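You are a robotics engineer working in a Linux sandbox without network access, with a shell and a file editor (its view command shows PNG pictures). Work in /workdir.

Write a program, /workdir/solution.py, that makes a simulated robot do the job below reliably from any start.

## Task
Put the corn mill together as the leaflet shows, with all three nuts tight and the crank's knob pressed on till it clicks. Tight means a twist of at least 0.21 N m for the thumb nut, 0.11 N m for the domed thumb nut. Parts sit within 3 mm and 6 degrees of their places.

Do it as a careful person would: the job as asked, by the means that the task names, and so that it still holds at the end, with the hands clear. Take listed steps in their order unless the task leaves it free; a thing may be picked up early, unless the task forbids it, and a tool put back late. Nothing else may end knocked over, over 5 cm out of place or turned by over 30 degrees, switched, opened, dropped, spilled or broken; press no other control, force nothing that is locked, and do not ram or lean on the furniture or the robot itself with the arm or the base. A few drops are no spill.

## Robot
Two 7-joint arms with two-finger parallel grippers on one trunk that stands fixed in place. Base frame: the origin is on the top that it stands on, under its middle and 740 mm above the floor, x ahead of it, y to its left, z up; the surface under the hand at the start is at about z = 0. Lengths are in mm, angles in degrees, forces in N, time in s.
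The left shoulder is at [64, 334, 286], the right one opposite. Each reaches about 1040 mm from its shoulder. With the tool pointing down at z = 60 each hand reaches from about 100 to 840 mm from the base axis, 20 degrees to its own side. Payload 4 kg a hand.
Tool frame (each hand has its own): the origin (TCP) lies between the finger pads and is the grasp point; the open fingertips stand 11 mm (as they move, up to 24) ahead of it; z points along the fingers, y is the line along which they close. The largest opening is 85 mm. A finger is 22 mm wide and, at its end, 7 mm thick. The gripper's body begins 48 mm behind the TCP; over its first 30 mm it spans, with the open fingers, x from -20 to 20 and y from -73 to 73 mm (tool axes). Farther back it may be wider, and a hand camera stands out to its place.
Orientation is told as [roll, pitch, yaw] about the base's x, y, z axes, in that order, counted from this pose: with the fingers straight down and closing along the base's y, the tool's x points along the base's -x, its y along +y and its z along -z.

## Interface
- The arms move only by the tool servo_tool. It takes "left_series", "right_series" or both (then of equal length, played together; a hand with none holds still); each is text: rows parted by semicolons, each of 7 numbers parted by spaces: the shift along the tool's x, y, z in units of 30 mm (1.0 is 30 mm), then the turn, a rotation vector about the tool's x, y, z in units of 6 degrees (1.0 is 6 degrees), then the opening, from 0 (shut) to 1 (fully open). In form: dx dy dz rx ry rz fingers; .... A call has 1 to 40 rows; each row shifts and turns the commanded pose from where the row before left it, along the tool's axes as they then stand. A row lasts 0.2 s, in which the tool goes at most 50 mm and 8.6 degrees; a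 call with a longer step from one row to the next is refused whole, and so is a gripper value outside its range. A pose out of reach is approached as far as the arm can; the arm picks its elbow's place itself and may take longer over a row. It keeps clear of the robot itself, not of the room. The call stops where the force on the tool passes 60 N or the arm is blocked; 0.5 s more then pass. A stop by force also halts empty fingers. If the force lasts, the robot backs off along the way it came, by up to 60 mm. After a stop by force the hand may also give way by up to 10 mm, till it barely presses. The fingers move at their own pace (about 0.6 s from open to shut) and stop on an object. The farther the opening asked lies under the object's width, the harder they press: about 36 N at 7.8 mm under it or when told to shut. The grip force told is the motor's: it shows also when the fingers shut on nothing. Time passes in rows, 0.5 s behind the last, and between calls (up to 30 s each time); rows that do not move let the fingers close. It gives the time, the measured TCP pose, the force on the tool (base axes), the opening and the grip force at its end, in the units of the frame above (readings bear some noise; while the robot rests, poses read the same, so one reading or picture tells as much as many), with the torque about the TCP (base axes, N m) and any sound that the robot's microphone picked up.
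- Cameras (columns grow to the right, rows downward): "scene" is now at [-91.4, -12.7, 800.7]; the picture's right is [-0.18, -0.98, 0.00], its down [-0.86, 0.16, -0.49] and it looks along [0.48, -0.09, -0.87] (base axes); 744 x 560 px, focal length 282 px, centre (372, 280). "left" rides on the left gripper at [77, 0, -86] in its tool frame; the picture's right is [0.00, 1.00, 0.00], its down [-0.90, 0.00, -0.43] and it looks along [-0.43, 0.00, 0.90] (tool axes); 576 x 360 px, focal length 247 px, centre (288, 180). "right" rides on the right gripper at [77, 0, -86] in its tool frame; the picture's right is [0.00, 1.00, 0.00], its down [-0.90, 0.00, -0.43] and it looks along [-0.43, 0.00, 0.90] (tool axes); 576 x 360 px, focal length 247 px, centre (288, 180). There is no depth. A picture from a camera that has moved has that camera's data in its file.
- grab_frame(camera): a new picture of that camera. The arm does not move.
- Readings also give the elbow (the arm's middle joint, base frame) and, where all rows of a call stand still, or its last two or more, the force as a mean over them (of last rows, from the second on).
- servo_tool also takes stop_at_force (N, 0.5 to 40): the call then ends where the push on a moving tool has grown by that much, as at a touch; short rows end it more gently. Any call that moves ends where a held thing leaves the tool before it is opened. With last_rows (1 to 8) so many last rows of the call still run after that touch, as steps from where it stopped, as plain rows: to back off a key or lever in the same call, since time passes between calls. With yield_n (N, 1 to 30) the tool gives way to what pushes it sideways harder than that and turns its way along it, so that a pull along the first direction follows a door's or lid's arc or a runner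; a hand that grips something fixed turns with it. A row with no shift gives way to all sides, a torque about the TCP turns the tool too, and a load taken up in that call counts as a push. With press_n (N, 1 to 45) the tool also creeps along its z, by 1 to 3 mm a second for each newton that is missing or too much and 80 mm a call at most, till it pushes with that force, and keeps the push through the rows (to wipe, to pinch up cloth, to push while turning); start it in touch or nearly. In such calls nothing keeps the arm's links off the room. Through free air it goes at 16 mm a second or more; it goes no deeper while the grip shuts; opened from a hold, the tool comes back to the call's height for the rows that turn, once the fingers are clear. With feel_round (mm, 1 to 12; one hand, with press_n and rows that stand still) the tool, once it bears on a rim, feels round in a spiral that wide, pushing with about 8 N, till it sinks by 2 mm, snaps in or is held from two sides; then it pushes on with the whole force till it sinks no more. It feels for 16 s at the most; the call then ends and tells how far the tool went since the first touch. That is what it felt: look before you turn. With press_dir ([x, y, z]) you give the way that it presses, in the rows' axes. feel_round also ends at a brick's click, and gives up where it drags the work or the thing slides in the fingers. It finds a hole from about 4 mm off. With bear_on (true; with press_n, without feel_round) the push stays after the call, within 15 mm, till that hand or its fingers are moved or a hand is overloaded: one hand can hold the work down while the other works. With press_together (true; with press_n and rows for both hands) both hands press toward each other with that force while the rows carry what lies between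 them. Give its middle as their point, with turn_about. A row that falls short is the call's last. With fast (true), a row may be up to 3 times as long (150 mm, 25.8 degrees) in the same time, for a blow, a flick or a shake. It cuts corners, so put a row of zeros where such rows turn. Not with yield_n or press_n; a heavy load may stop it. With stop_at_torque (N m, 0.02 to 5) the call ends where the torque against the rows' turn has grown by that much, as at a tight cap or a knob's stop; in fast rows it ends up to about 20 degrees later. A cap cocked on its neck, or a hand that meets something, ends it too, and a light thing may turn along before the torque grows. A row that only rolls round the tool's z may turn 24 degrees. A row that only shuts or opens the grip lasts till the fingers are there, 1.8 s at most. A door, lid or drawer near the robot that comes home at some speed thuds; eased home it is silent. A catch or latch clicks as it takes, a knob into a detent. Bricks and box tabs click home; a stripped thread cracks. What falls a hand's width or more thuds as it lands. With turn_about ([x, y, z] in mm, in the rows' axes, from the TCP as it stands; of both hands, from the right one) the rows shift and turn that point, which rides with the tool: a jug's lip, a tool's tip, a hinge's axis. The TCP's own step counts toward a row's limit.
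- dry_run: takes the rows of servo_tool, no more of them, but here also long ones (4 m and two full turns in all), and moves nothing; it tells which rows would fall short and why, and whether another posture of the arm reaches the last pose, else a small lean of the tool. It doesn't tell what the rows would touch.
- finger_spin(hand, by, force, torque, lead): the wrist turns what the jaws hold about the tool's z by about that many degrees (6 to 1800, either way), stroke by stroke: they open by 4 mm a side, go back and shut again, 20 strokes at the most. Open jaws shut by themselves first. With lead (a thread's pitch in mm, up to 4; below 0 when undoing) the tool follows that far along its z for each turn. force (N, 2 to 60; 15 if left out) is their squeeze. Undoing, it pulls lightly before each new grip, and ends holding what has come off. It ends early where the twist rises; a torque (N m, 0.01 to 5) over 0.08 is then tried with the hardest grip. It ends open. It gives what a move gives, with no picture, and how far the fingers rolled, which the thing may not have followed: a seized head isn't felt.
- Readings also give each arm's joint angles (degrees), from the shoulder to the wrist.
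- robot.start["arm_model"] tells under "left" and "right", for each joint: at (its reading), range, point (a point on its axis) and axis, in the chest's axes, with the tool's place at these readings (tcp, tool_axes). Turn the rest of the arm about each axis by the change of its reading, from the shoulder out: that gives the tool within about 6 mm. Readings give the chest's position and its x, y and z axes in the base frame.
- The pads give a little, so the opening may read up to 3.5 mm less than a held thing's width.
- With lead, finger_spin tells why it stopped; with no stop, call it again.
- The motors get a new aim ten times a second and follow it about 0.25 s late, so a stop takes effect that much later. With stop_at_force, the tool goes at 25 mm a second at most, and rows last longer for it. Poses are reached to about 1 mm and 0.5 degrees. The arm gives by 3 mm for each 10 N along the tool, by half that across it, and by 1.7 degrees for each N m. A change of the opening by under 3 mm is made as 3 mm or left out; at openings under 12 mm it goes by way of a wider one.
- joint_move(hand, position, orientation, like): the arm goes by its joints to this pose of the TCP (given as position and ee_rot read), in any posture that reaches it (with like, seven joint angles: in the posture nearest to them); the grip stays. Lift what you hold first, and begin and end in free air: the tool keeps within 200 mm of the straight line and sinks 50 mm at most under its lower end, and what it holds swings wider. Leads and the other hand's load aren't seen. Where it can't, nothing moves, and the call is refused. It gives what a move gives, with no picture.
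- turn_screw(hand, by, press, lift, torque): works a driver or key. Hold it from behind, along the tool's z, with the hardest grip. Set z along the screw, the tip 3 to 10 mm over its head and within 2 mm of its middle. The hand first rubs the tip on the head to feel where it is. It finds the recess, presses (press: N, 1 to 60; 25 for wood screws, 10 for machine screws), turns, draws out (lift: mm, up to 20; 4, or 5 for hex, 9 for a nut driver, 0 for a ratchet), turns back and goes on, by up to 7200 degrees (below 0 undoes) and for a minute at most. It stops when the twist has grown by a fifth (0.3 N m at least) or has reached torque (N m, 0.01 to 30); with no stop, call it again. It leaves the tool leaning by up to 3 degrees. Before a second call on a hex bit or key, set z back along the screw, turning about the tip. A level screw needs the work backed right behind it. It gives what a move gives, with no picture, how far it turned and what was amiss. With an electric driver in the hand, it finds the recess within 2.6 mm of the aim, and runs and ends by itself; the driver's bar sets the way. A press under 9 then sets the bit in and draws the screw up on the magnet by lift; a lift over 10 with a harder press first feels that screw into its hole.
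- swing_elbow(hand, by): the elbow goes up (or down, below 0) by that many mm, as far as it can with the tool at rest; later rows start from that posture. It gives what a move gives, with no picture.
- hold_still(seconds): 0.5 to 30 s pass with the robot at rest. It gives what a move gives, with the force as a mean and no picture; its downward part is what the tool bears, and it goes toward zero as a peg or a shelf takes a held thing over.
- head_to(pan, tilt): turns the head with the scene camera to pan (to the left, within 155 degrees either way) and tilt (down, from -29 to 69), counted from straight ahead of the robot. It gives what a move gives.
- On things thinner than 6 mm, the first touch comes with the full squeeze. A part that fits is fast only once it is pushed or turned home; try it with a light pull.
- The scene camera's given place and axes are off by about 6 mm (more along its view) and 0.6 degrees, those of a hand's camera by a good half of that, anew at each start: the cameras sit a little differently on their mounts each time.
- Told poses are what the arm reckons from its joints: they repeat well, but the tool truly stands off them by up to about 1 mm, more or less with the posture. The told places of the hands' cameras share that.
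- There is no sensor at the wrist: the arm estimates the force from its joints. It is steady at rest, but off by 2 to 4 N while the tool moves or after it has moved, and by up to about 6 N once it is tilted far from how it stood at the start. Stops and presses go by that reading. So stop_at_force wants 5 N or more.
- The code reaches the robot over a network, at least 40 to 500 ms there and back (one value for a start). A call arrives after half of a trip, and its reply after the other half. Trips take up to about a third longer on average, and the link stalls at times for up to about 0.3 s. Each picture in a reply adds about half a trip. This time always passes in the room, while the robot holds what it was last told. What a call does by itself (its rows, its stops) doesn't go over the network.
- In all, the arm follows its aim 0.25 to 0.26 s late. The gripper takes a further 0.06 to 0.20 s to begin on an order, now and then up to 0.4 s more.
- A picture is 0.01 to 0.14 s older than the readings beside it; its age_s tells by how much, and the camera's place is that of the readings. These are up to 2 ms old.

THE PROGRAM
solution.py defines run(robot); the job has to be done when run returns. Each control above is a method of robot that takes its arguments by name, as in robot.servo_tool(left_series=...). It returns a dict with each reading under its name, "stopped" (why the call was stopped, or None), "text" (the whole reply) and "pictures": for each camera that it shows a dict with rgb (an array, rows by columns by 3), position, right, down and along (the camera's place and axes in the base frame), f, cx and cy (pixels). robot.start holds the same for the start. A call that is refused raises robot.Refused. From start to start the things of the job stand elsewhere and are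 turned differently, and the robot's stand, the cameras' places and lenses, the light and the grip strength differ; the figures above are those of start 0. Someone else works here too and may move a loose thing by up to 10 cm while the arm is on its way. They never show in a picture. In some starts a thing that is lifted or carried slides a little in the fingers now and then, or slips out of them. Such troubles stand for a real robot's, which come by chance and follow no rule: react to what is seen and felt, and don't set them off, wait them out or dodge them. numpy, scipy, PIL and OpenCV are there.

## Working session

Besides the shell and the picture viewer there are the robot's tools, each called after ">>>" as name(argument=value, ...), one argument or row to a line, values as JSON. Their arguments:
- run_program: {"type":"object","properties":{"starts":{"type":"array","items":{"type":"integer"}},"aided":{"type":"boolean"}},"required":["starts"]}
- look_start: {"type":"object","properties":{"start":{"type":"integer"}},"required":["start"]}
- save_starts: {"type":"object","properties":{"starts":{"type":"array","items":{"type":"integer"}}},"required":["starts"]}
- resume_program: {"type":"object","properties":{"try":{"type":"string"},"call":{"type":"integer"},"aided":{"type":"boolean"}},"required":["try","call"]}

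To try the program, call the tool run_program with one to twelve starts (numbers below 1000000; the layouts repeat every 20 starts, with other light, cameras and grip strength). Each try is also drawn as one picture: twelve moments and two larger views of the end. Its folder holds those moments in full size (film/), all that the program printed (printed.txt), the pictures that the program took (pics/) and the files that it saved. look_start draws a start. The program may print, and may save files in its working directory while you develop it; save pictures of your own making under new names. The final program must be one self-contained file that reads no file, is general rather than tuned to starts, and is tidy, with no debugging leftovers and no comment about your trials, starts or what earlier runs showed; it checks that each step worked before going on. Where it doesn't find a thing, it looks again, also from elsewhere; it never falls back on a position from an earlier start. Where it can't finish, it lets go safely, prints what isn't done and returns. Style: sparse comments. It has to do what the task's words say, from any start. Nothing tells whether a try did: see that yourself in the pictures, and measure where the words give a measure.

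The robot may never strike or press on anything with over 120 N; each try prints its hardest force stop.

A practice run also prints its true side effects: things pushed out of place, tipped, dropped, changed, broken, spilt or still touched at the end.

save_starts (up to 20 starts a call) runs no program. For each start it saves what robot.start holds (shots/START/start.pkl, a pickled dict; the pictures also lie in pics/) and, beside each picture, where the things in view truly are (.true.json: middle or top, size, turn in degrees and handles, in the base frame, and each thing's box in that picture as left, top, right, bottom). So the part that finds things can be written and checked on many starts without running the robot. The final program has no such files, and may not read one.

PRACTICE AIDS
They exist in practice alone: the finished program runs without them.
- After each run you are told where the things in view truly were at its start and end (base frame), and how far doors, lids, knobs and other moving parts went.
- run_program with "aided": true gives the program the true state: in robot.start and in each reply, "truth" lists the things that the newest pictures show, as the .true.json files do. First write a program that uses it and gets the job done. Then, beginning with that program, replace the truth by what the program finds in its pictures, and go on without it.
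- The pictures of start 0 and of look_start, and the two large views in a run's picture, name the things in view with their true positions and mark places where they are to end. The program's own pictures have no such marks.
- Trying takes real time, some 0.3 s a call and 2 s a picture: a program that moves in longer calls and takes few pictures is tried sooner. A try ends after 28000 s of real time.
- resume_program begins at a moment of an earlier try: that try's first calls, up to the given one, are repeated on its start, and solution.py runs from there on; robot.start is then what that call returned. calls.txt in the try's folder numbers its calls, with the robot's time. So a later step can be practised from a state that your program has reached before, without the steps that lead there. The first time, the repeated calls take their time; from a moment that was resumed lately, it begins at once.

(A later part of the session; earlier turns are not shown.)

```bash
cd /workdir && cat src/i_plan.py src/j_scout.py
```

```text
# ---------------------------------------------------------------- choosing grips

# The tilts at which a part can come to rest; the first is the usual one.
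RESTS = {RING_BURR: (0, 90), SPINDLE: (92.1,), CONE_BURR: (0, 106.2, 180), HOPPER: (0, 63, 180), SLEEVE: (0, 90),
         BUSH: (0, 90, 69.4, 180), THUMB_NUT: (0, 90, 180), SETTING_RING: (0, 90), DOMED_NUT: (0, 90, 180),
         KNOB: (83, 0, 180)}
HOVER = 95.0


class Grip:
    """A way to hold a part: the tool's axis runs through `at`, and the fingertips reach past it by `bite`."""

    def __init__(self, at, width, bite, yaw=0.0, tilt=0.0, cost=0.0):
        self.T = tool_pose(at, yaw, tilt) @ shift(z=bite - fingertip(width))
        self.width, self.wide, self.tilt, self.cost = width, width + 16, tilt, cost + abs(tilt) / 3
        self.hand = np.vstack([hand_spheres(self.wide), hand_spheres(width)[:24]])


def bite(depth, tilt):
    """How far fingers at this tilt can reach past a point, if their tips are to end this depth under it."""
    return (depth - 11 * abs(math.sin(math.radians(tilt)))) / abs(math.cos(math.radians(tilt)))


def grips(at, width, depth, yaws=(0,), tilts=(0, 15, 30, 45), cost=0.0):
    return [Grip(at, width, bite(depth, tilt), yaw, side * tilt, cost)
            for yaw in yaws for tilt in tilts for side in ((1, -1) if tilt else (1,))]


def lying_grips(z, width, depth, height, tilts=(40, 50, 60, 130)):
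    """Slanting grips that also suit a round part which lies on its side, with its point z at this height."""
    return [Grip((0, 0, z), width, min(bite(depth, tilt), bite(height - 1, 90 - tilt), 9), 0, side * tilt, 3)
            for tilt in tilts for side in (1, -1)]


GRIPS = {
    DRAWER: [grip for x in (-20, 20) for grip in grips((x, -42.5, 38), 7.8, 8, (0, 180), (0, 20, 40))]
            + [grip for x in (-37.6, 37.6) for grip in grips((x, -22, 30), 5, 9, (90, 270), (0, 20), 8)],
    RING_BURR: grips((0, 0, 19), 55.6, 9.5) + lying_grips(19, 55.6, 9.5, 27),
    SPINDLE: grips((0, 0, 112), 9.8, 18, (0, 30, 60)) + lying_grips(95, 9.8, 18, 6.2, (45, 55, 65)),
    CONE_BURR: grips((0, 0, 27), 21, 8) + lying_grips(26, 21, 7, 11.5, (50, 60, 70, 140)),
    HOPPER: grips((0, 51.3, 51), 4.8, 7.5) + grips((0, -51.3, 51), 4.8, 7.5),
    SLEEVE: grips((0, 0, 63), 19.8, 15) + lying_grips(60, 19.8, 15, 9.9, (40, 50, 60)),
    BRIDGE: grips((0, 0, 7), 32, 5) + [grip for x in (-58, 58) for grip in grips((x, 0, 7), 32, 5, cost=15)],
    BUSH: grips((0, 0, 19), 27, 5.5) + lying_grips(18, 27, 4.5, 13.4),
    THUMB_NUT: grips((0, 0, 9.5), 29.2, 6.5) + lying_grips(8.5, 29.2, 6, 14.6),
    SETTING_RING: grips((0, 0, 9), 33.3, 7) + lying_grips(8, 33.3, 6, 16.8, (40, 50, 60)),
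    CRANK: grips((36, 0, 7), 13.8, 5, (0, 180), (0, 15, 30)),
    DOMED_NUT: grips((0, 0, 7), 24.9, 5) + lying_grips(6, 24.9, 4.5, 12.4),
    KNOB: grips((0, 0, 33), 31.8, 11, tilts=(0,)) + [
        Grip((0, 0, 33), 31.8, 8, 0, side * tilt, 8 + abs(tilt - 42) / 4 - tilt / 3)
        for tilt in (25, 35, 45, 55, 65, 83, 130) for side in (1, -1)],
}
FAR_DRAWER_GRIPS = grips((0, 63, 28), 5, 9, (0, 180), cost=8) + [
    grip for x in (-37.6, 37.6) for grip in grips((x, 15, 30), 5, 9, (90, 270), cost=8)]
FORKS = [Grip((PIN_X, 0, 6), 22, min(bite(14, tilt), 9), by + 180 * (tilt > 0), tilt, abs(by) / 8 - abs(tilt) / 3)
         for by in (0, 15, -15, 30, -30, 45, -45) for tilt in (45, 60, 72, -60, -72)]


class Plan:
    """An arm, a grip, and the tool's pose in the part's frame."""

    def __init__(self, cost, arm, grip, hold):
        self.cost, self.arm, self.grip, self.hold = cost, arm, grip, hold


def strain(arm, tool, top, hand, ignore, least=1.5):
    """How awkward it is to come straight down to this tool pose from that height: inf if it cannot be done."""
    if (apply(tool, hand[:, :3])[:, 2] - hand[:, 3]).min() < 0.3 or tool[2, 2] > -0.1:
        return np.inf
    ends = [arm.chain.posture(raised(tool, h)) for h in (0, top)]
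    if ends[0] is None or ends[1] is None or np.abs(ends[0] - ends[1]).max() > 60:
        return np.inf
    qs = [arm.chain.refine(raised(tool, h), ends[0] + (ends[1] - ends[0]) * h / top) for h in (0, 8, *np.arange(20, top, 22), top)]
    if any(q is None for q in qs):
        return np.inf
    qs = np.array(qs)
    free, slack = arm.room.clearance(arm, qs, hand, ignore, other=False).min(), arm.chain.slack(qs)
    if free < least or slack < 3:
        return np.inf
    crowding = max(280 - np.linalg.norm((tool[:3, 3] - arm.twin.foot)[:2]), 0) / 8
    return (max(15 - free, 0) + 60 / slack + max(np.abs(qs[:, 6]).max() - 70, 0) / 10 + max(45 - qs[:, 3].min(), 0) / 3
            + crowding + arm.reluctance(tool))


def best_spin(arm, thing, T, hold, hand, top, ignore=(), least=1.5):
    """Of the turns about its axis that the thing allows at T, the one that strains the arm least: (strain, turn)."""
    spins = [turn(Z, angle) for angle in range(0, 360, thing.model.period or 15)]
    slants = [abs((T @ spin @ hold)[2, 1]) for spin in spins]
    return min(((strain(arm, T @ spin @ hold, top, hand, [thing, *ignore], least) + 40 * slant if slant < 0.3 else np.inf, spin)
                for spin, slant in zip(spins, slants)), key=first)


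def ways_to_take(thing, arms, choice, ignore=()):
    """Plans to pick the thing up, those with the plainest grips first."""
    for grip, arm in itertools.product(sorted(choice, key=lambda grip: grip.cost), arms):
        cost, spin = best_spin(arm, thing, thing.T, grip.T, grip.hand, HOVER, ignore, 2.5)
        if cost < np.inf:
            yield Plan(grip.cost + cost, arm, grip, spin @ grip.T)


def plan_move(takes, thing, goal, top, ignore=()):
    """The best of these plans for lowering the thing onto the goal from that height, or None."""
    best = np.inf, None
    for plan in takes:
        if best[0] < plan.grip.cost + 4:
            break
        cost = plan.cost + best_spin(plan.arm, thing, goal, plan.grip.T, plan.grip.hand, top, ignore)[0]
        best = min(best, (cost, plan), key=first)
    return best[1]


def resting(model, place, yaw, tilt):
    return shift(*place[:2]) @ turn(Z, yaw) @ top_view(model, tilt)[0]


def upright_grips(model):
    return [grip for grip in GRIPS[model] if grip.tilt == 0]


def plan_from_above(thing, arms):
    plan = min(ways_to_take(thing, arms, upright_grips(thing.model)), key=lambda plan: plan.cost, default=None)
    if plan is None:
        raise NoPlan(f'the {thing.name} is out of reach')
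    return plan


def hanging(yaw, sag):
    """The crank's pose on the case; its end sags by the play that it has on the spindle."""
    return shift(z=190) @ turn(Z, yaw) @ shift(12) @ turn(Y, sag) @ shift(-12)


def plan_fork(arms, crank, level):
    """How one hand forks the end of the crank, lying level at that pose, and leaves the other room to turn the nut."""
    hand, best = hand_spheres(40), Plan(np.inf, None, None, None)
    nut_hold = raised(level, 13) @ upright_grips(DOMED_NUT)[0].T
    for arm in arms:
        turning = [arm.twin.chain.posture(raised(nut_hold @ turn(Z, yaw), h)) for yaw in range(0, 360, 45) for h in (0, 70)]
        turning = np.array([q for q in turning if q is not None])
        for grip in FORKS if len(turning) > 8 else ():
            cost = grip.cost + strain(arm, level @ grip.T, 60, hand, [crank])
            if cost < best.cost:
                gap = gaps(arm.twin.body(turning, hand[::2]), arm.body(arm.chain.posture(level @ grip.T), hand[::2])).min()
                cost += max(70 - gap, 0) / 2
                if gap > 25 and cost < best.cost:
                    best = Plan(cost, arm, grip, grip.T)
    return best


# ---------------------------------------------------------------- looking around

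# Things that may be taken for each other are told apart together; the big ones come first.
KINDS = ([CASE], [DRAWER], [HOPPER], [HOLDER], [BRIDGE], [CRANK], [KNOB], [RING_BURR, SLEEVE, SLEEVE, CONE_BURR],
         [BUSH, THUMB_NUT, THUMB_NUT, SETTING_RING], [DOMED_NUT])


class Station:
    """A tool pose from which an arm's camera sees the target clear of the fingers, slanting towards the yaw."""

    def __init__(self, arm, target, yaw, slant, distance):
        sight = apply(arm.camera, distance * unit(np.array([0, -0.24, 1])))
        self.arm, self.T, self.distance = arm, tool_pose(target, yaw, slant - 12) @ shift(*-sight), distance
        self.q, hand = arm.chain.posture(self.T), hand_spheres(FULL_GAP)
        self.free = (self.q is not None and (apply(self.T, hand[:, :3])[:, 2] - hand[:, 3]).min() > arm.room.floor
                     and arm.room.clearance(arm, self.q, hand, other=False)[0] > 25)

    def covers(self, points, things=()):
        lens = self.arm.lens
        lens.T = self.T @ self.arm.camera
        row = lens.project(points)[:, 1] / lens.size[1]
        return lens.shows(points, things, 15) & (row < 0.63) & (np.linalg.norm(points - lens.eye, axis=1) < self.distance + 100)

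    def effort(self):
        return 1 + np.abs(self.q - self.arm.q).max() / 250

    def visit(self):
        """The picture from there, or None if the arm finds no way."""
        try:
            self.arm.travel(self.T)
        except NoWay:
            return None
        if self.arm.gap < 60:
            self.arm.fingers(FULL_GAP)
        return self.arm.room.look(self.arm)


class Scout:
    """Keeps the places of the room's things true to what the cameras show."""

    def __init__(self, room):
        self.room, self.cells, self.searches, self.surveyed = room, None, {}, False
        room.inventory = [Thing(model, None, lost=True) for model in itertools.chain([LEAFLET], *KINDS)]
        room.inventory.append(Thing(SPINDLE, shift(z=8), room.the(HOLDER)))

    @property
    def free_arms(self):
        return [arm for arm in self.room.arms if arm.load is None]

    def overview(self, find):
        """What find() makes of the head's picture; the head turns while that is nothing."""
        for pan in None, 0, -25, 25:
            if pan is not None:
                self.room.arms[0].call('head_to', pan=pan, tilt=58)
            found = find(self.room.look())
            if found is not None:
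                return found
        return None

    def survey(self):
        room, leaflet = self.room, self.room.the(LEAFLET)
        for arm in room.arms:
            arm.go(raised(arm.T, max(room.floor + 40 - arm.T[2, 3], 0)))
        room.table = self.overview(find_table)
        if room.table is None:
            raise Trouble('the table is not to be seen')
        cells = apply(room.table, list(itertools.product(range(-385, 386, 22), range(-583, 584, 22), [10])))
        self.cells = cells[room.fixed_distance(cells) > 10]
        for arm in room.arms:
            views = [room.look(arm)]
            arm.park()
            note('calibrated', calibrate(arm, views + [room.look(arm)]))
        leaflet.own = self.overview(lambda view: find_leaflet(view, room))
        leaflet.lost = leaflet.own is None
        views = self.search()
        if not leaflet.lost:
            seek(leaflet, views, room.things, 36, np.arange(-5, 5.1))
            settle(leaflet, views, room.things)
        self.surveyed = True

    def search(self):
        """Looks for all that is lost: first round where it was, then all over the table, ever more closely."""
        room, views, sighted, doubts = self.room, [], {}, []
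        wanted = [thing for thing in room.inventory if thing.lost and thing.model is not LEAFLET]
        last = np.array([thing.centre * [1, 1, 0] for thing in wanted if thing.own is not None])
        rounds = [(np.inf, 1, 400, 60), (np.inf, 1, 360, 10), (np.inf, 2, 330, 30)]
        rounds = [(140, 2, 300, 6), (280, 2, 330, 15)] + rounds if len(last) else rounds
        for count, (reach, times, distance, spare) in enumerate(rounds):
            room.floor = 230.0 if room.the(CASE).lost or room.the(HOLDER).lost else 100.0
            cells = self.cells[self.open_space(self.cells) > 8]
            if reach < np.inf:
                cells = cells[np.linalg.norm(cells[:, None] - last, axis=-1).min(1) < reach]
            cells = cells[sum((self.shown(cells, view) for view in views), np.zeros(len(cells))) < times]
            views += self.sweep(cells, distance, spare)
            views += filter(None, (self.look_closely(doubt.hull[::9], 230, 0, 180, 15) for doubt in doubts[:3]))
            doubts = self.recognise(wanted, views, sighted, anyhow=len(last) or count > 1)
            note('still lost', [thing.name for thing in wanted if thing.lost])
            if not any(thing.lost for thing in wanted):
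                break
        self.searches = {thing: self.searches.get(thing, 0) + 1 for thing in wanted if thing.lost}
        if not room.the(CASE).lost:
            room.floor = 180.0 if room.the(HOLDER).lost else 100.0
            if room.the(CASE) in wanted:
                self.find_front(room.the(CASE))
        return views

    def catch_up(self, needed):
        """Searches for what is lost: once for any thing, three times for those of the needed shapes."""
        if not self.surveyed:
            self.survey()
        if any(thing.lost and self.searches.get(thing, 0) < (3 if thing.model in needed else 1)
               for thing in self.room.inventory if thing.model is not LEAFLET):
            self.search()

    def open_space(self, points):
        return functools.reduce(np.minimum, [thing.distance(points) for thing in self.room.things], self.room.fixed_distance(points))

    def shown(self, cells, view):
        return view.shows(cells, self.room.things, 15) & (np.linalg.norm(cells - view.eye, axis=1) < 520)

    def sweep(self, cells, distance, spare):
        """Takes pictures till they show all but so many of the cells, as far as the arms can."""
        stations = []
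        for arm, (x, y) in itertools.product(self.free_arms, np.unique(np.rint(cells[:, :2] / 100), axis=0) * 100):
            target = np.array([x, y, 0])
            for yaw in heading(target - arm.chain.shoulder) + np.array([0, 90, 180, 270]):
                tries = (Station(arm, target, yaw, slant, distance + more) for slant, more in ((5, 0), (20, 80), (-20, 80)))
                stations += itertools.islice((station for station in tries if station.free), 1)
        covered, worth, views = {station: station.covers(cells) for station in stations}, np.ones(len(cells)), []
        while stations and worth.sum() > spare and len(views) < 12:
            stations.sort(key=lambda station: -worth[covered[station]].sum() / station.effort())
            gains = [worth[station.covers(cells, self.room.things)].sum() / station.effort() for station in stations[:10]]
            if max(gains) < spare / 10:
                break
            station = stations.pop(np.argmax(gains))
            view = station.visit()
            if view:
                views.append(view)
                worth[covered[station]] *= 0.5
                worth[self.shown(cells, view)] = 0
        note('swept', len(cells), len(views), worth.sum())
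        return views

    def look_closely(self, points, distance, yaw, spread, slant):
        """A picture of the points, slanting towards about this heading; None if there is none to be had."""
        options = [(abs(by) / spread + less / 10, Station(arm, points.mean(0), yaw + by + 180 * (side < 0), side * (slant - less), distance))
                   for arm in self.free_arms for by in np.linspace(-spread, spread, 9) for side in (1, -1) for less in (0, 15)]
        options = [(cost + station.effort() - 6 * station.covers(points, self.room.things).mean(), station)
                   for cost, station in options if station.free]
        return next(filter(None, (station.visit() for _, station in sorted(options, key=first)[:4])), None)

    def recognise(self, wanted, views, sighted, anyhow):
        """Places those of the wanted things that the pictures show; gives the doubtful sightings of the others."""
        room, doubts = self.room, []
        for thing in wanted:
            thing.lost = True
        for kind in (*KINDS, [SPINDLE]):
            things, candidates = [thing for thing in wanted if thing.model in kind], []
            for model, view in itertools.product(dict.fromkeys(thing.model for thing in things), views):
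                for tilt in RESTS.get(model, (0,))[:None if anyhow else 1]:
                    if (model, tilt, view) not in sighted:
                        count = kind.count(model) + (1 if model.radius > 55 else 3)
                        sighted[model, tilt, view] = sightings(view, room, model, tilt, count, room.things)
                    candidates += sighted[model, tilt, view]
            found, runners_up = identify(candidates, views, room.things, [thing.model for thing in things])
            doubts += runners_up
            for seen in found:
                thing = next(thing for thing in things if thing.lost and thing.model is seen.model)
                thing.own, thing.lost = seen.T, False
        return doubts

    def find_front(self, case):
        """The case's long sides look alike from above; its label tells the front."""
        for _ in range(4):
            face = apply(case.T, list(itertools.product((-73, 0, 73), [-62], (20, 40))))
            view = self.look_closely(face, 280, heading(case.T[:3, 1]), 45, 40)
            if view:
                self.confirm(case, view)
                if shows_label(view, case, [thing for thing in self.room.things if thing is not case]):
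                    return
            case.T = case.T @ turn(Z, 180)
        case.lost = True

    def spot_crank(self):
        """Looks which way the crank on the mill points; small differences are left to the hands."""
        case, crank, things = self.room.the(CASE), self.room.the(CRANK), self.room.things
        view = self.look_closely(apply(case.T, circle(PIN_X, 200, 30)[:, :3]), 240, 0, 180, 15)
        if view:
            self.confirm(case, view)
            start, kept = crank.own, Outline(view, crank, things).score()
            by, score = fit_along(crank, view, things, lambda by: turn(Z, by) @ start, np.arange(-180, 180, 1.5))
            note('crank', kept, by, score)
            if abs(by) < 2.5 or score < max(kept + 0.1, 0.3):
                crank.own = start

    def confirm(self, thing, view, closely=False):
        """Fits the thing anew; where the picture has nothing or something else there, it counts as lost."""
        thing, things = thing.root, self.room.things
        before = thing.T
        score, share = refit(thing, view, things, 0.5 if thing.model is CASE else 3.0)
        note('confirm', thing.name, score, share, (thing.T - before)[:3, 3], rotvec(inverse(before) @ thing.T)[2])
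        if share < 0.15:
            thing.T = before
        elif score < (0.3 if thing.model is CASE else 0.36):
            thing.T, thing.lost = before, True
            raise Trouble(f'the {thing.name} is not where it was')
        if closely:
            rivals = [Thing(thing.model, spun(thing, flip)) for flip in flips(thing)[1:]]
            rivals += [Thing(model, thing.T) for kind in KINDS if thing.model in kind and thing.T[2, 2] > 0.9
                       for model in dict.fromkeys(kind) if model is not thing.model]
            scores = [refit(rival, view, [other for other in things if other is not thing])[0] for rival in rivals]
            note('rivals', np.array(scores))
            if max(scores, default=0) > score + 0.08:
                rival = rivals[np.argmax(scores)]
                thing.T = rival.T
                for other in self.room.loose:
                    other.lost = rival.model is not thing.model and other.model in (rival.model, thing.model)
                raise Trouble(f'the {thing.name} is not as it seemed')

    def glance(self, view):
        """Notes which of the loose things in plain sight are no longer at their places."""
        for thing in self.room.loose + [self.room.the(HOLDER)]:
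            if not thing.lost and np.linalg.norm(thing.centre - view.eye) < 380 and view.shows(thing.hull[::9]).all():
                score, share = refit(Thing(thing.model, thing.T), view, [other for other in self.room.things if other is not thing])
                thing.lost = share > 0.8 and score < 0.27
                note('glance', thing.name, score, share)
```

```bash
cd /workdir && cat src/k_job.py
```

```text
# ---------------------------------------------------------------- handling parts

LANE = Box((-52, 52), (-208, -55), (0, 60))  # what the drawer needs in front of the case


class Hands:
    """Takes parts, carries them and puts them down."""

    def __init__(self, robot):
        self.room = Room()
        self.arms = [Arm(robot, name, self.room) for name in ('left', 'right')]
        self.scout = Scout(self.room)
        self.case = self.room.the(CASE)

    def reach_for(self, thing, plan):
        """Brings the open fingers round the thing."""
        arm, plan.arm.grip = plan.arm, plan.grip
        note('reach for', thing.name, arm.name, plan.grip.tilt, plan.cost)
        arm.travel(raised(thing.T @ plan.hold, HOVER), [thing.T @ plan.hold])
        arm.fingers(plan.grip.wide)
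        view = self.room.look(arm)
        self.scout.confirm(thing, view, closely=thing.base is None)
        tool = thing.T @ plan.hold
        over = thing.hull[:, 2].max() + 8 - (apply(tool, plan.grip.hand[:, :3])[:, 2] - plan.grip.hand[:, 3]).min()
        arm.go(raised(tool, min(over, HOVER)), step=15)
        self.scout.confirm(thing, self.room.look(arm))
        self.scout.glance(view)
        tool = thing.T @ plan.hold
        arm.go(raised(tool, min(over, HOVER)))
        arm.go(tool, step=4, stop_at_force=12)

    def take(self, thing, plan):
        arm = plan.arm
        self.reach_for(thing, plan)
        arm.fingers(0)
        note('gripped', arm.gap, plan.grip.width, arm.squeeze, arm.force)
        if not -3.5 < arm.gap - plan.grip.width < 3:
            arm.fingers(plan.grip.wide)
            thing.root.lost = True
            raise Trouble(f'the fingers missed the {thing.name}')
        thing.ride_on(arm)
        thing.own = shift(y=inverse(plan.hold)[1, 3] - thing.own[1, 3]) @ thing.own
        arm.load, tool = thing, arm.aim
        arm.go(raised(tool, 30), step=10)
        arm.go(raised(tool, HOVER), step=25)

    def let_go(self, arm, base, seat, up):
        thing, arm.load = arm.load, None
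        note('let go', thing.name, (inverse(base.T @ seat if base else seat) @ thing.T)[:3, 3], arm.force)
        thing.base, thing.own = base, seat
        arm.fingers(arm.grip.wide - 4)
        arm.go(raised(arm.aim, 20), step=8)
        arm.go(raised(arm.aim, up - 20), step=25)

    def free_places(self, thing, tilts):
        """Poses in which the thing could rest out of the way, the handiest first."""
        room, cells = self.room, self.scout.cells
        space = np.minimum.reduce([room.edge_distance(cells) - 20, room.fixed_distance(cells) - 50]
                                  + [other.distance(cells) - other.hull[:, 2].max() / 4 for other in room.things
                                     if other is not thing and other.base not in self.arms])
        if not self.case.lost:
            space = np.minimum(space, LANE.distance(apply(inverse(self.case.T), cells)) - 10)
        space -= thing.model.radius
        reach = np.array([np.linalg.norm((cells - arm.chain.shoulder)[:, :2], axis=1) for arm in self.arms])
        cost = np.linalg.norm(cells - thing.centre, axis=1) / 10 + np.maximum(70 - space, 0) + np.abs(reach - 460).mean(0) / 4
        cost += np.maximum(150 - cells[:, 0], 0) / 3
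        cost[space < 15] = np.inf
        for _ in range(8):
            if cost.min() == np.inf:
                return
            place = cells[cost.argmin()]
            cost[np.linalg.norm(cells - place, axis=1) < 80] = np.inf
            for tilt in tilts:
                yaws = range(0, 360, 45) if tilt % 180 or thing.model.period else (0,)
                yield from (resting(thing.model, place, yaw, tilt) for yaw in yaws)

    def set_down(self, arm, places):
        """Puts the load on the table, in the first of these poses that the arm manages."""
        thing = arm.load
        for place in places:
            cost, spin = best_spin(arm, thing, place, inverse(thing.own), arm.grip.hand, HOVER, least=0)
            if cost < np.inf:
                arm.travel(raised(place @ spin @ inverse(thing.own), HOVER))
                fit_in_hand(thing, self.room.look(arm))
                tool = place @ spin @ inverse(thing.own)
                arm.go(raised(tool, 12), step=15)
                arm.line(raised(tool, -3), step=1.5, stop_at_force=5)
                self.let_go(arm, None, shift(*(thing.T - place)[:2, 3]) @ place, HOVER)
                return
        raise NoPlan(f'there is no place for the {thing.name}')

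    def set_aside(self, thing, suits=lambda: True):
        """Moves a loose thing to a free place that suits; tells whether there was a way."""
        start, tilt = thing.T, angle_between(thing.T[:3, 2], Z)
        takes = list(ways_to_take(thing, self.arms, GRIPS[thing.model] + FAR_DRAWER_GRIPS * (thing.model is DRAWER)))
        rests = RESTS.get(thing.model, (0,))
        tilts = sorted({min(rests), rests[0]}) if tilt < 150 else [rest for rest in rests if rest > 0][:1]
        for place in self.free_places(thing, tilts) if takes else ():
            plan = plan_move(takes, thing, place, HOVER)
            thing.T = place
            suitable = plan and suits()
            thing.T = start
            if suitable:
                note('set aside', thing.name, place[:3, 3])
                self.take(thing, plan)
                self.set_down(plan.arm, itertools.chain([place], self.free_places(thing, tilts)))
                return True
        return False

    def prepare(self, thing, goal, top, arms, choice):
        """A plan to bring the thing to the goal; where there is none, it or its neighbours are moved first."""
        def plan(ignore=()):
            return plan_move(ways_to_take(thing, arms, choice, ignore), thing, goal, top, ignore)

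        def can_be_stood_up():
            return plan_move(ways_to_take(thing, self.arms, GRIPS[thing.model]), thing, shift(*thing.centre[:2]), HOVER)
        for _ in range(4):
            direct = plan()
            if direct:
                return direct
            others = [other for other in self.room.loose if other is not thing]
            hindered = plan(others)
            if hindered:
                hand = np.vstack([apply(T @ hindered.hold, hindered.grip.hand[:, :3]) for T in (thing.T, goal)])
                if any(self.set_aside(other) for other in sorted(others, key=lambda other: other.distance(hand).min())[:2]):
                    continue
            if thing.base or not (self.set_aside(thing, plan) or self.set_aside(thing, can_be_stood_up)):
                break
        raise NoPlan(f'no grip suits the {thing.name}')

    def head_room(self, goal, entry):
        """From how high the load comes down: it arrives above all of the mill."""
        mill = max(thing.hull[:, 2].max() for thing in self.room.things if thing.root is self.case)
        return max(entry + 30, mill + 15 - goal[2, 3])

    def aim(self, arm, base, seat):
        """Looks at the load and at where it goes; gives the tool's pose that has the load on its seat."""
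        view = self.room.look(arm)
        fit_in_hand(arm.load, view)
        self.scout.confirm(base, view)
        return base.T @ seat @ inverse(arm.load.own)

    def line_up(self, arm, base, seat, entry):
        """Brings the load to just above its way in; gives the tool's pose that has it on the seat."""
        load, top = arm.load, self.head_room(base.T @ seat, entry)
        cost, spin = best_spin(arm, load, base.T @ seat, inverse(load.own), arm.grip.hand, top, least=0)
        if cost == np.inf:
            raise NoPlan(f'the {load.name} cannot be put on in this grip')
        tool = base.T @ seat @ spin @ inverse(load.own)
        arm.travel(raised(tool, top), [tool])
        for _ in range(2):
            tool = self.aim(arm, base, seat @ spin)
            if strain(arm, tool, entry + 4, arm.grip.hand, [load], -1) == np.inf:
                raise Trouble(f'the {load.name} sits askew in the fingers')
            arm.go(raised(tool, entry + 4), step=12)
        return tool

    def sink(self, arm, tool):
        """Lowers the tool to this pose, feeling for the way in at each rim; tells how far it stays short."""
        def short():
            return arm.T[2, 3] - tool[2, 3]
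        for _ in range(4):
            start = short()
            heights = np.r_[np.arange(start, start - 8, -2), np.arange(start - 8, 6, -4), np.arange(6, -2.1, -2)]
            arm.play([raised(tool, h) for h in np.unique(heights[(heights < start) & (heights > -2.1)])[::-1]], stop_at_force=7)
            note('sink', arm.reply['stopped'], arm.T[:3, 3] - tool[:3, 3], arm.force)
            if short() < 2:
                break
            stuck = short()
            if arm.load.model is CRANK and stuck < 15:
                self.feel_for_square(arm)
            if short() > stuck - 1.5:
                arm.press(8, [arm.aim] * 5, feel_round=5)
            note('feel', arm.T[:3, 3] - tool[:3, 3], arm.force)
            tool = shift(*(arm.T - tool)[:2, 3]) @ tool
            if not 2 < short() < stuck - 1.5:
                break
        arm.press(8, [arm.aim] * 6)
        note('press', arm.T[:3, 3] - tool[:3, 3], arm.force)
        return short()

    def feel_for_square(self, arm):
        """Turns the crank to and fro on the spindle, so that it drops onto the square."""
        hub, start = arm.load.T[:3, 3], arm.T[2, 3]
        for side in 1, -1:
            angles = side * np.r_[np.arange(3, 50, 3), np.arange(48, -1, -4)]
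            arm.press(5, [shift(*hub) @ turn(Z, angle) @ shift(*-hub) @ arm.aim for angle in angles])
            if arm.T[2, 3] < start - 1.5:
                break

    def insert(self, arm, base, seat, entry):
        """Lowers the load onto its seat, and keeps hold of it."""
        short = self.sink(arm, self.line_up(arm, base, seat, entry))
        if short > 3.5:
            fit_in_hand(arm.load, self.room.look(arm))
            short = (arm.load.T - base.T @ seat)[2, 3]
        if short > 3.5:
            raise Trouble(f'the {arm.load.name} stays {short:.0f} mm above its seat')

    def feel_top(self, arm, thing):
        """Comes down on the thing with shut fingers; tells how far above its top they touch."""
        top = apply(thing.T, Z * thing.model.hull[:, 2].max())
        tool = tool_pose(top, heading(-arm.T[:3, 0])) @ shift(z=-fingertip(0))
        arm.go(raised(arm.aim, (tool - arm.aim)[2, 3] + 20), step=10)
        arm.fingers(0)
        arm.go(raised(tool, 20))
        arm.line(raised(tool, -8), step=2, stop_at_force=5)
        arm.press(5, [arm.aim] * 4)
        note('top', thing.name, (arm.T - tool)[:3, 3], arm.force)
        return (arm.T - tool)[2, 3]

    def put_back(self, arm):
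        if arm.load.model is SPINDLE and abs(arm.grip.tilt) < 40 and not self.room.the(HOLDER).lost:
            self.insert(arm, self.room.the(HOLDER), shift(z=8), 21)
            self.let_go(arm, self.room.the(HOLDER), shift(z=8), HOVER)
        else:
            self.set_down(arm, self.free_places(arm.load, RESTS.get(arm.load.model, (0,))[:2]))

    def withdraw(self):
        """Takes both hands straight up and away from what they were at."""
        for arm in sorted(self.arms, key=lambda arm: arm.busy):
            arm.aim = arm.T
            if arm.load is None and arm.squeeze > 5:
                arm.fingers(arm.gap + 14)
            if arm.busy:
                arm.twin.park(arm.body(arm.q))
            hand, near = arm.spheres(), self.room.things
            points = apply(arm.T, hand[:, :3])
            tops = [thing.hull[:, 2].max() for thing in near if thing is not arm.load
                    and np.linalg.norm((thing.centre - arm.T[:3, 3])[:2]) < thing.model.radius + 100 and thing.model is not LEAFLET]
            rise = max(tops + [80]) + 25 - (points[:, 2] - hand[:, 3]).min()
            while rise > 0 and arm.chain.posture(raised(arm.T, rise)) is None:
                rise -= 15
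            if rise > 0:
                arm.line(raised(arm.T, rise), step=5, stop_at_force=20)
            arm.busy = False
```

```bash
cd /workdir && cat src/l_steps.py; cat dev/harness.py
```

```text
# ---------------------------------------------------------------- the job

class Step:
    """A part, its seat on the case, and how far above the seat its way in begins. Nuts have a thread and a torque."""

    def __init__(self, model, x, y, z, entry, pitch=None, torque=None):
        self.model, self.seat, self.entry, self.pitch, self.torque = model, shift(x, y, z), entry, pitch, torque


STEPS = (Step(DRAWER, 0, -21.3, 12, 20), Step(RING_BURR, 0, 0, 74, 8), Step(SPINDLE, 0, 0, 61, 21),
         Step(CONE_BURR, 0, 0, 84, 130), Step(HOPPER, 0, 0, 93, 120),
         Step(SLEEVE, POST_X, 0, 74, 103), Step(SLEEVE, -POST_X, 0, 74, 103),
         Step(BRIDGE, 0, 0, 150, 63), Step(BUSH, 0, 0, 150, 63),
         Step(THUMB_NUT, POST_X, 0, 162, 15, 1.25, 0.32), Step(THUMB_NUT, -POST_X, 0, 162, 15, 1.25, 0.32),
         Step(SETTING_RING, 0, 0, 174, 39), Step(CRANK, 0, 0, 190, 23),
         Step(DOMED_NUT, 0, 0, 203, 10, 1.0, 0.18), Step(KNOB, PIN_X, 0, 201, 21))
TURNS = 6  # from where a nut takes hold to its seat
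LOOSE_SAG, TIGHT_SAG = 7.0, 2.5  # of the crank, before and after its nut is on
ON_PIN = shift(PIN_X, 0, 11)


class Job(Hands):
    def part_for(self, step):
        """The part that is on its seat already, else the one in a hand, else a loose one."""
        parts = [thing for thing in self.room.things if thing.model is step.model]
        seated = [thing for thing in parts if thing.root is self.case]
        here = [thing for thing in seated if step.model in (DRAWER, KNOB)
                or np.linalg.norm((thing.T - self.case.T @ step.seat)[:2, 3]) < 30]
        free = sorted((thing for thing in parts if thing not in seated), key=lambda thing: thing.base not in self.arms)
        if self.case.lost or not here + free:
            raise Trouble(f'the {(CASE if self.case.lost else step.model).name} is not to be found')
        return (here + free)[0]

    def fetch(self, thing, seat, entry, arms=None, choice=None):
        """Gives the arm that then holds the thing."""
        arms, choice = arms or self.arms, choice or GRIPS[thing.model]
        if thing.base in self.arms and (thing.base not in arms or thing.base.grip not in choice):
            self.put_back(thing.base)
        if thing.base not in self.arms:
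            goal = self.case.T @ seat
            self.take(thing, self.prepare(thing, goal, self.head_room(goal, entry), arms, choice))
        return thing.base

    def put_on(self, step, thing, seat=None):
        seat = step.seat if seat is None else seat
        if thing.base is not self.case:
            arm = self.fetch(thing, seat, step.entry)
            self.insert(arm, self.case, seat, step.entry)
            self.let_go(arm, self.case, seat, max(step.entry + 30, 80))

    def slide_in(self, step, drawer):
        if drawer.base is not self.case:
            if drawer.base is None:
                self.clear_lane(drawer)
            self.feed(drawer, step)
        self.push_home(drawer, step.seat)

    def clear_lane(self, drawer):
        for _ in range(6):
            others = [thing for thing in self.room.loose if thing is not drawer
                      and LANE.distance(apply(inverse(self.case.T), thing.hull)).min() < 3]
            if not others:
                return
            if not any(self.set_aside(thing) for thing in others):
                break
        raise NoPlan('the way of the drawer cannot be cleared')

    def feed(self, drawer, step):
        """Slides the drawer in as far as the fingers allow."""
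        out = shift(0, -114, 2.5) @ step.seat
        arm = self.fetch(drawer, out, step.entry)
        arm.go(self.line_up(arm, self.case, out, step.entry), step=4, stop_at_force=10)
        tool = self.aim(arm, self.case, out)
        across, inward = self.case.T[:3, 0], self.case.T[:3, 1]
        for side, up in (0, 0), (0, 1.5), (0, -2), (1.5, 0), (-1.5, 0):
            mouth = shift(*side * across + up * Z) @ tool
            arm.go(mouth)
            if not arm.line(shift(*inward * 22) @ mouth, step=2.5, stop_at_force=6):
                break
        else:
            arm.line(tool)
            raise Trouble('the drawer does not enter')
        arm.line(shift(*inward * 84) @ raised(tool, -1), step=4, stop_at_force=8)
        left = (inverse(self.case.T @ step.seat) @ drawer.T)[1, 3]
        if left < -45:
            arm.line(tool, step=10)
            raise Trouble('the drawer jams')
        self.let_go(arm, self.case, shift(y=left) @ step.seat, 80)

    def drawer_gap(self, drawer, seat, view):
        """How far the drawer stands out."""
        self.scout.confirm(self.case, view)
        gap, score = fit_along(drawer, view, self.room.things, lambda y: shift(y=-y) @ seat, np.arange(-1, 60, 1.5))
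        note('drawer', gap, score)
        return gap

    def push_home(self, drawer, seat):
        """Pushes the drawer by its knob, with the fingers shut."""
        pushes = [Grip((0, -76 - 8, 23), 0, bite(8, tilt), yaw, tilt).T for yaw in (90, -90) for tilt in (0, 15, -15)]
        cost, arm, push = min(((sum(strain(arm, self.case.T @ T @ push, 90, hand_spheres(0), [drawer]) for T in (drawer.own, seat))
                                + 10 * abs(push[1, 2]), arm, push) for arm in self.arms for push in pushes), key=first)
        if cost == np.inf:
            raise NoPlan('the drawer is out of reach')
        arm.travel(raised(drawer.T @ push, 90), [drawer.T @ push])
        arm.fingers(60)
        gap = self.drawer_gap(drawer, seat, self.room.look(arm))
        start, inward = drawer.T @ push, self.case.T[:3, 1]
        arm.fingers(0)
        arm.go(raised(start, 90), raised(start, 30), step=20)
        arm.go(start, step=4, stop_at_force=10)
        arm.line(shift(*inward * max(gap - 2, 0)) @ start, step=4, stop_at_force=12)
        arm.line(shift(*inward * (gap + 13)) @ start, step=1.5, stop_at_force=5)
        note('pushed', arm.reply['stopped'], (arm.T - start)[:3, 3] @ inward - gap, arm.force)
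        arm.go(shift(*inward * -10) @ arm.aim, step=5)
        arm.go(raised(arm.aim, 90), step=25)
        arm.fingers(60)
        if self.drawer_gap(drawer, seat, self.room.look(arm)) > 2:
            raise Trouble('the drawer is not home')
        drawer.own = seat

    def hang_crank(self, step, crank):
        """The crank goes on as in the leaflet, unless no hand could then hold it for its nut."""
        costs = {0: 0, 180: 25, 90: 50, 270: 50}
        yaw = min(costs, key=lambda yaw: costs[yaw] + plan_fork(self.arms, crank, self.case.T @ hanging(yaw, 0)).cost)
        note('crank yaw', yaw)
        self.put_on(step, crank, hanging(yaw, 0))
        crank.own = hanging(heading(crank.own[:, 0]), LOOSE_SAG)

    def screw_on(self, step, nut, arms=None, prepare=lambda: None):
        arms, thread = arms or self.arms, TURNS * step.pitch
        if nut.base is self.case:
            prepare()
            plan = plan_from_above(nut, arms)
            self.reach_for(nut, plan)
            arm = plan.arm
        else:
            start = raised(step.seat, thread)
            arm = self.fetch(nut, start, step.entry - thread, arms, upright_grips(nut.model))
            prepare()
            self.insert(arm, self.case, start, step.entry - thread)
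            arm.load, nut.base, nut.own = None, self.case, start
        self.tighten(arm, nut, step)
        arm.fingers(arm.grip.wide)
        high = self.feel_top(arm, nut)
        arm.go(raised(arm.aim, 60), step=15)
        if abs(high) > 3:
            nut.own = raised(step.seat, max(high, 0))
            raise Trouble(f'the {nut.name} is {high:.0f} mm off its seat')

    def tighten(self, arm, nut, step):
        """Spins the nut down, setting the fingers on it anew after each spell."""
        left = (nut.own - step.seat)[2, 3]
        end = np.r_[arm.T[:2, 3], (step.seat @ arm.grip.T)[2, 3]]
        for _ in range(7):
            reply = arm.call('finger_spin', hand=arm.name, by=1800, lead=step.pitch, torque=step.torque)
            arm.aim, arm.opening = arm.T, arm.gap / FULL_GAP
            left = max(left - reply['fingers rolled'] / 360 * step.pitch, 0)
            nut.own = raised(step.seat, left)
            note('spin', left, arm.T[:3, 3] - end, arm.gap, arm.force, arm.torque)
            if 10 < arm.gap < arm.grip.width:
                nut.ride_on(None)
                nut.lost = True
                raise Trouble(f'the {nut.name} has come off')
            if 'torque asked for' in (reply['stopped'] or ''):
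                nut.own = step.seat
                return
            arm.fingers(arm.grip.width + 9)
            arm.go(tool_pose(end + left * Z, heading(-arm.T[:, 0])), step=2)
        raise Trouble(f'the {nut.name} does not get tight')

    def lock_crank(self, step, nut):
        """Screws on the domed nut. One hand forks the crank's end, or the spindle would turn along."""
        crank = self.room.the(CRANK)
        self.scout.spot_crank()
        yaw = heading(crank.own[:, 0])
        fork = plan_fork(self.arms, crank, self.case.T @ hanging(yaw, 0))
        if fork.arm is None:
            raise NoPlan('no hand can hold the crank')
        note('fork', fork.arm.name, fork.cost, fork.grip.tilt)
        self.screw_on(step, nut, [fork.arm.twin], lambda: self.hold_crank(fork, hanging(yaw, 0) @ fork.hold))
        fork.arm.fingers(38)
        crank.own = hanging(yaw - 2, TIGHT_SAG)  # the nut has taken it along through the fork's play
        self.withdraw()

    def hold_crank(self, fork, hold):
        arm = fork.arm
        arm.travel(raised(self.case.T @ hold, 60), [self.case.T @ hold])
        arm.fingers(40)
        arm.go(self.case.T @ hold, step=4, stop_at_force=10)
        arm.fingers(0)
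        note('forked', arm.gap)
        if not 12 < arm.gap < 32:
            raise Trouble('the fingers missed the crank')
        arm.fingers(25)
        arm.busy = True

    def press_on(self, step, knob):
        crank = self.room.the(CRANK)
        if knob.base is not crank:
            self.scout.spot_crank()
            seat = shift(*apply(crank.own @ ON_PIN, Z * step.entry) - Z * step.entry)
            arm = self.fetch(knob, seat, step.entry, choice=upright_grips(KNOB))
            self.find_pin(arm, self.line_up(arm, self.case, seat, step.entry), step.entry)
            crank.own = hanging(heading((inverse(self.case.T) @ knob.T)[:, 3]), TIGHT_SAG)
            self.let_go(arm, crank, ON_PIN, 60)
        plan = plan_from_above(knob, self.arms)
        arm = plan.arm
        arm.travel(raised(knob.T @ plan.hold, 60))
        if self.feel_top(arm, knob) < -10:
            knob.ride_on(None)
            knob.lost = True
            raise Trouble('the knob is not on its pin')
        for push in range(10, 45, 6):  # the pin leans outward under the push
            arm.press(push, [shift(*crank.T[:2, 0] * min(k / 5, 1)) @ arm.aim for k in range(1, 10)])
            note('press knob', push, (arm.T - knob.T)[:3, 3], arm.force)
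            if 'snap' in self.room.sounds or 'click' in self.room.sounds:
                arm.go(raised(arm.aim, 60), step=6)
                return
        raise Trouble('the knob does not click')

    def find_pin(self, arm, tool, entry):
        """Lowers the knob onto its pin. It hops about to find it, as the crank would swing away from a rub."""
        self.room.sounds = ''
        for spot in np.vstack([[0, 0], circle(2.2, 0, 2.3)[:, :2], circle(4.2, 0, 2.6)[:, :2]]):
            there = shift(*spot) @ tool
            arm.go(raised(arm.aim, (tool - arm.aim)[2, 3] + entry + 4), raised(there, entry + 4), step=5)
            stopped = arm.line(raised(there, -9), step=2, stop_at_force=6)
            if stopped and (arm.T - tool)[2, 3] > 11:
                arm.press(6, [arm.aim] * 4)
            note('pin', spot, stopped, (arm.T - there)[:3, 3], arm.force)
            if not stopped:
                break
            if (arm.T - tool)[2, 3] < 11:
                return
        raise Trouble('the knob does not find its pin')

    def do(self, step):
        """Does one step, with more tries if it goes wrong."""
        actions = {DRAWER: self.slide_in, THUMB_NUT: self.screw_on, CRANK: self.hang_crank, DOMED_NUT: self.lock_crank,
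                   KNOB: self.press_on}
        self.weigh(None)
        for attempt in range(8):
            try:
                if attempt:
                    self.withdraw()
                self.scout.catch_up([CASE, step.model] + [HOLDER] * (step.model is SPINDLE))
                for arm in self.arms:
                    if arm.load and (arm.load.model is not step.model or attempt % 2 == 0):
                        self.put_back(arm)
                actions.get(step.model, self.put_on)(step, self.part_for(step))
                return True
            except Trouble as trouble:
                print(f'{step.model.name}: {trouble}')
                note('TROUBLE', str(trouble))
                self.weigh(trouble)
        return False

    def weigh(self, trouble):
        """Holds the trouble against the pose last made for; where no pose is left, all get a new chance."""
        if trouble is None or isinstance(trouble, NoPlan):
            for arm in self.arms:
                arm.setbacks = []
        elif self.room.errand:
            arm, T = self.room.errand
            arm.setbacks += [T] * (4 if isinstance(trouble, NoWay) else 1)
        self.room.errand = None

    def leave(self):
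        """Puts down what is held and draws the arms in."""
        for _ in range(3 if self.scout.surveyed else 0):
            with contextlib.suppress(Trouble):
                self.withdraw()
                for arm in self.arms:
                    if arm.load:
                        self.put_back(arm)
                for arm in self.arms:
                    arm.park()
                return


def run(robot):
    job, steps = Job(robot), list(STEPS)
    try:
        while steps and job.do(steps[0]):
            del steps[0]
    finally:
        job.leave()
        print(f'Not fitted: {", ".join(step.model.name for step in steps)}.' if steps else 'The mill is put together.')

import pickle, base64, traceback, time, io
np.set_printoptions(precision=2, suppress=True, linewidth=170)
LOG, JOB = [], []
NOTES = open('notes.txt', 'w') if __name__ != '__main__' else None
def note(*a):
    print('[%d %.0fs]' % (len(LOG) + BASE, next((e['reply']['time'] for e in LOG[::-1] if 'time' in e['reply']), 0)), *[round(float(x), 2) if isinstance(x, (float, np.floating)) else x[:70] if isinstance(x, str) and x.startswith('stopped') else x for x in a], file=NOTES, flush=True)
def pack(r):
    return dict(r, pictures={k: dict(p, rgb=cv2.imencode('.png', p['rgb'])[1]) for k, p in (r.get('pictures') or {}).items()})
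class Tap:
    def __init__(self, robot, start):
        self._r, self.start, self.Refused = robot, start, robot.Refused
    def __getattr__(self, name):
        def f(**k):
            t0, st = time.time(), JOB and state_of(JOB[0], -1)
            try: r = getattr(self._r, name)(**k)
            except self.Refused as e:
                note('REFUSED', name, str(e)[:300], {a: np.round(b) for a, b in k.items() if a in ('position', 'like')}, JOB and [a.q.round() for a in JOB[0].arms]); REFUSED.append(len(LOG)); raise
            LOG.append(dict(tool=name, args=k, reply=pack(r), state=st, wall=(t0, time.time())))
            if SINK: pickle.dump(LOG[-1], SINK); SINK.flush(); LOG[-1] = dict(reply={k: r[k] for k in ('time', 'truth') if k in r})
            extra = [l for l in r.get('text', '').split('\n') if not l.startswith(('time', 'left_', 'right_', 'chest', 'head', 'left j', 'right j')) and 'by as much as was asked' not in l]
            if extra and name != 'grab_frame': note('   >>', name, ' | '.join(extra)[:500])
            return r
        return f
REFUSED, SINK = [], open('calls.pkl', 'wb') if __name__ != '__main__' else None
def state_of(job, step):
    th = job.room.inventory
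    def base(t): return None if t.base is None else th.index(t.base) if t.base in th else t.base.name
    def grip(a): return next(((m.name, G.index(a.grip)) for m, G in GRIPS.items() if a.grip in G), None)
    return dict(step=step, call=len(LOG) + BASE, table=job.room.table, floor=job.room.floor, things=[(t.name, t.own, base(t), t.lost) for t in th],
                arms=[(a.camera, a.aim, a.opening, grip(a), a.busy) for a in job.arms])
def restore(job, st, now):
    room = job.room
    models = {m.name: m for m in globals().values() if isinstance(m, Model)}
    room.table, room.floor = st['table'], st.get('floor', 100.)
    if room.table is not None:
        cells = apply(room.table, list(itertools.product(range(-385, 386, 22), range(-583, 584, 22), [10])))
        job.scout.cells = cells[room.fixed_distance(cells) > 10]
    room.inventory = [Thing(models[n], T, None, bool(lost and lost[0])) for n, T, b, *lost in st['things']]
    for t, (n, T, b, *_) in zip(room.inventory, st['things']):
        if b is not None: t.base = room.inventory[b] if isinstance(b, int) else job.arms[b == 'right']
        if t.model is CASE: job.case = t
    for a, (c, aim, o, *more) in zip(job.arms, st['arms']):
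        if 'left_position' in now: a.read(now)
        a.camera, a.aim, a.opening = c, aim, o
        a.load = next((t for t in room.inventory if t.base is a), None)
        if more: a.grip, a.busy = more[0] and GRIPS[models[more[0][0]]][more[0][1]], more[1]
```

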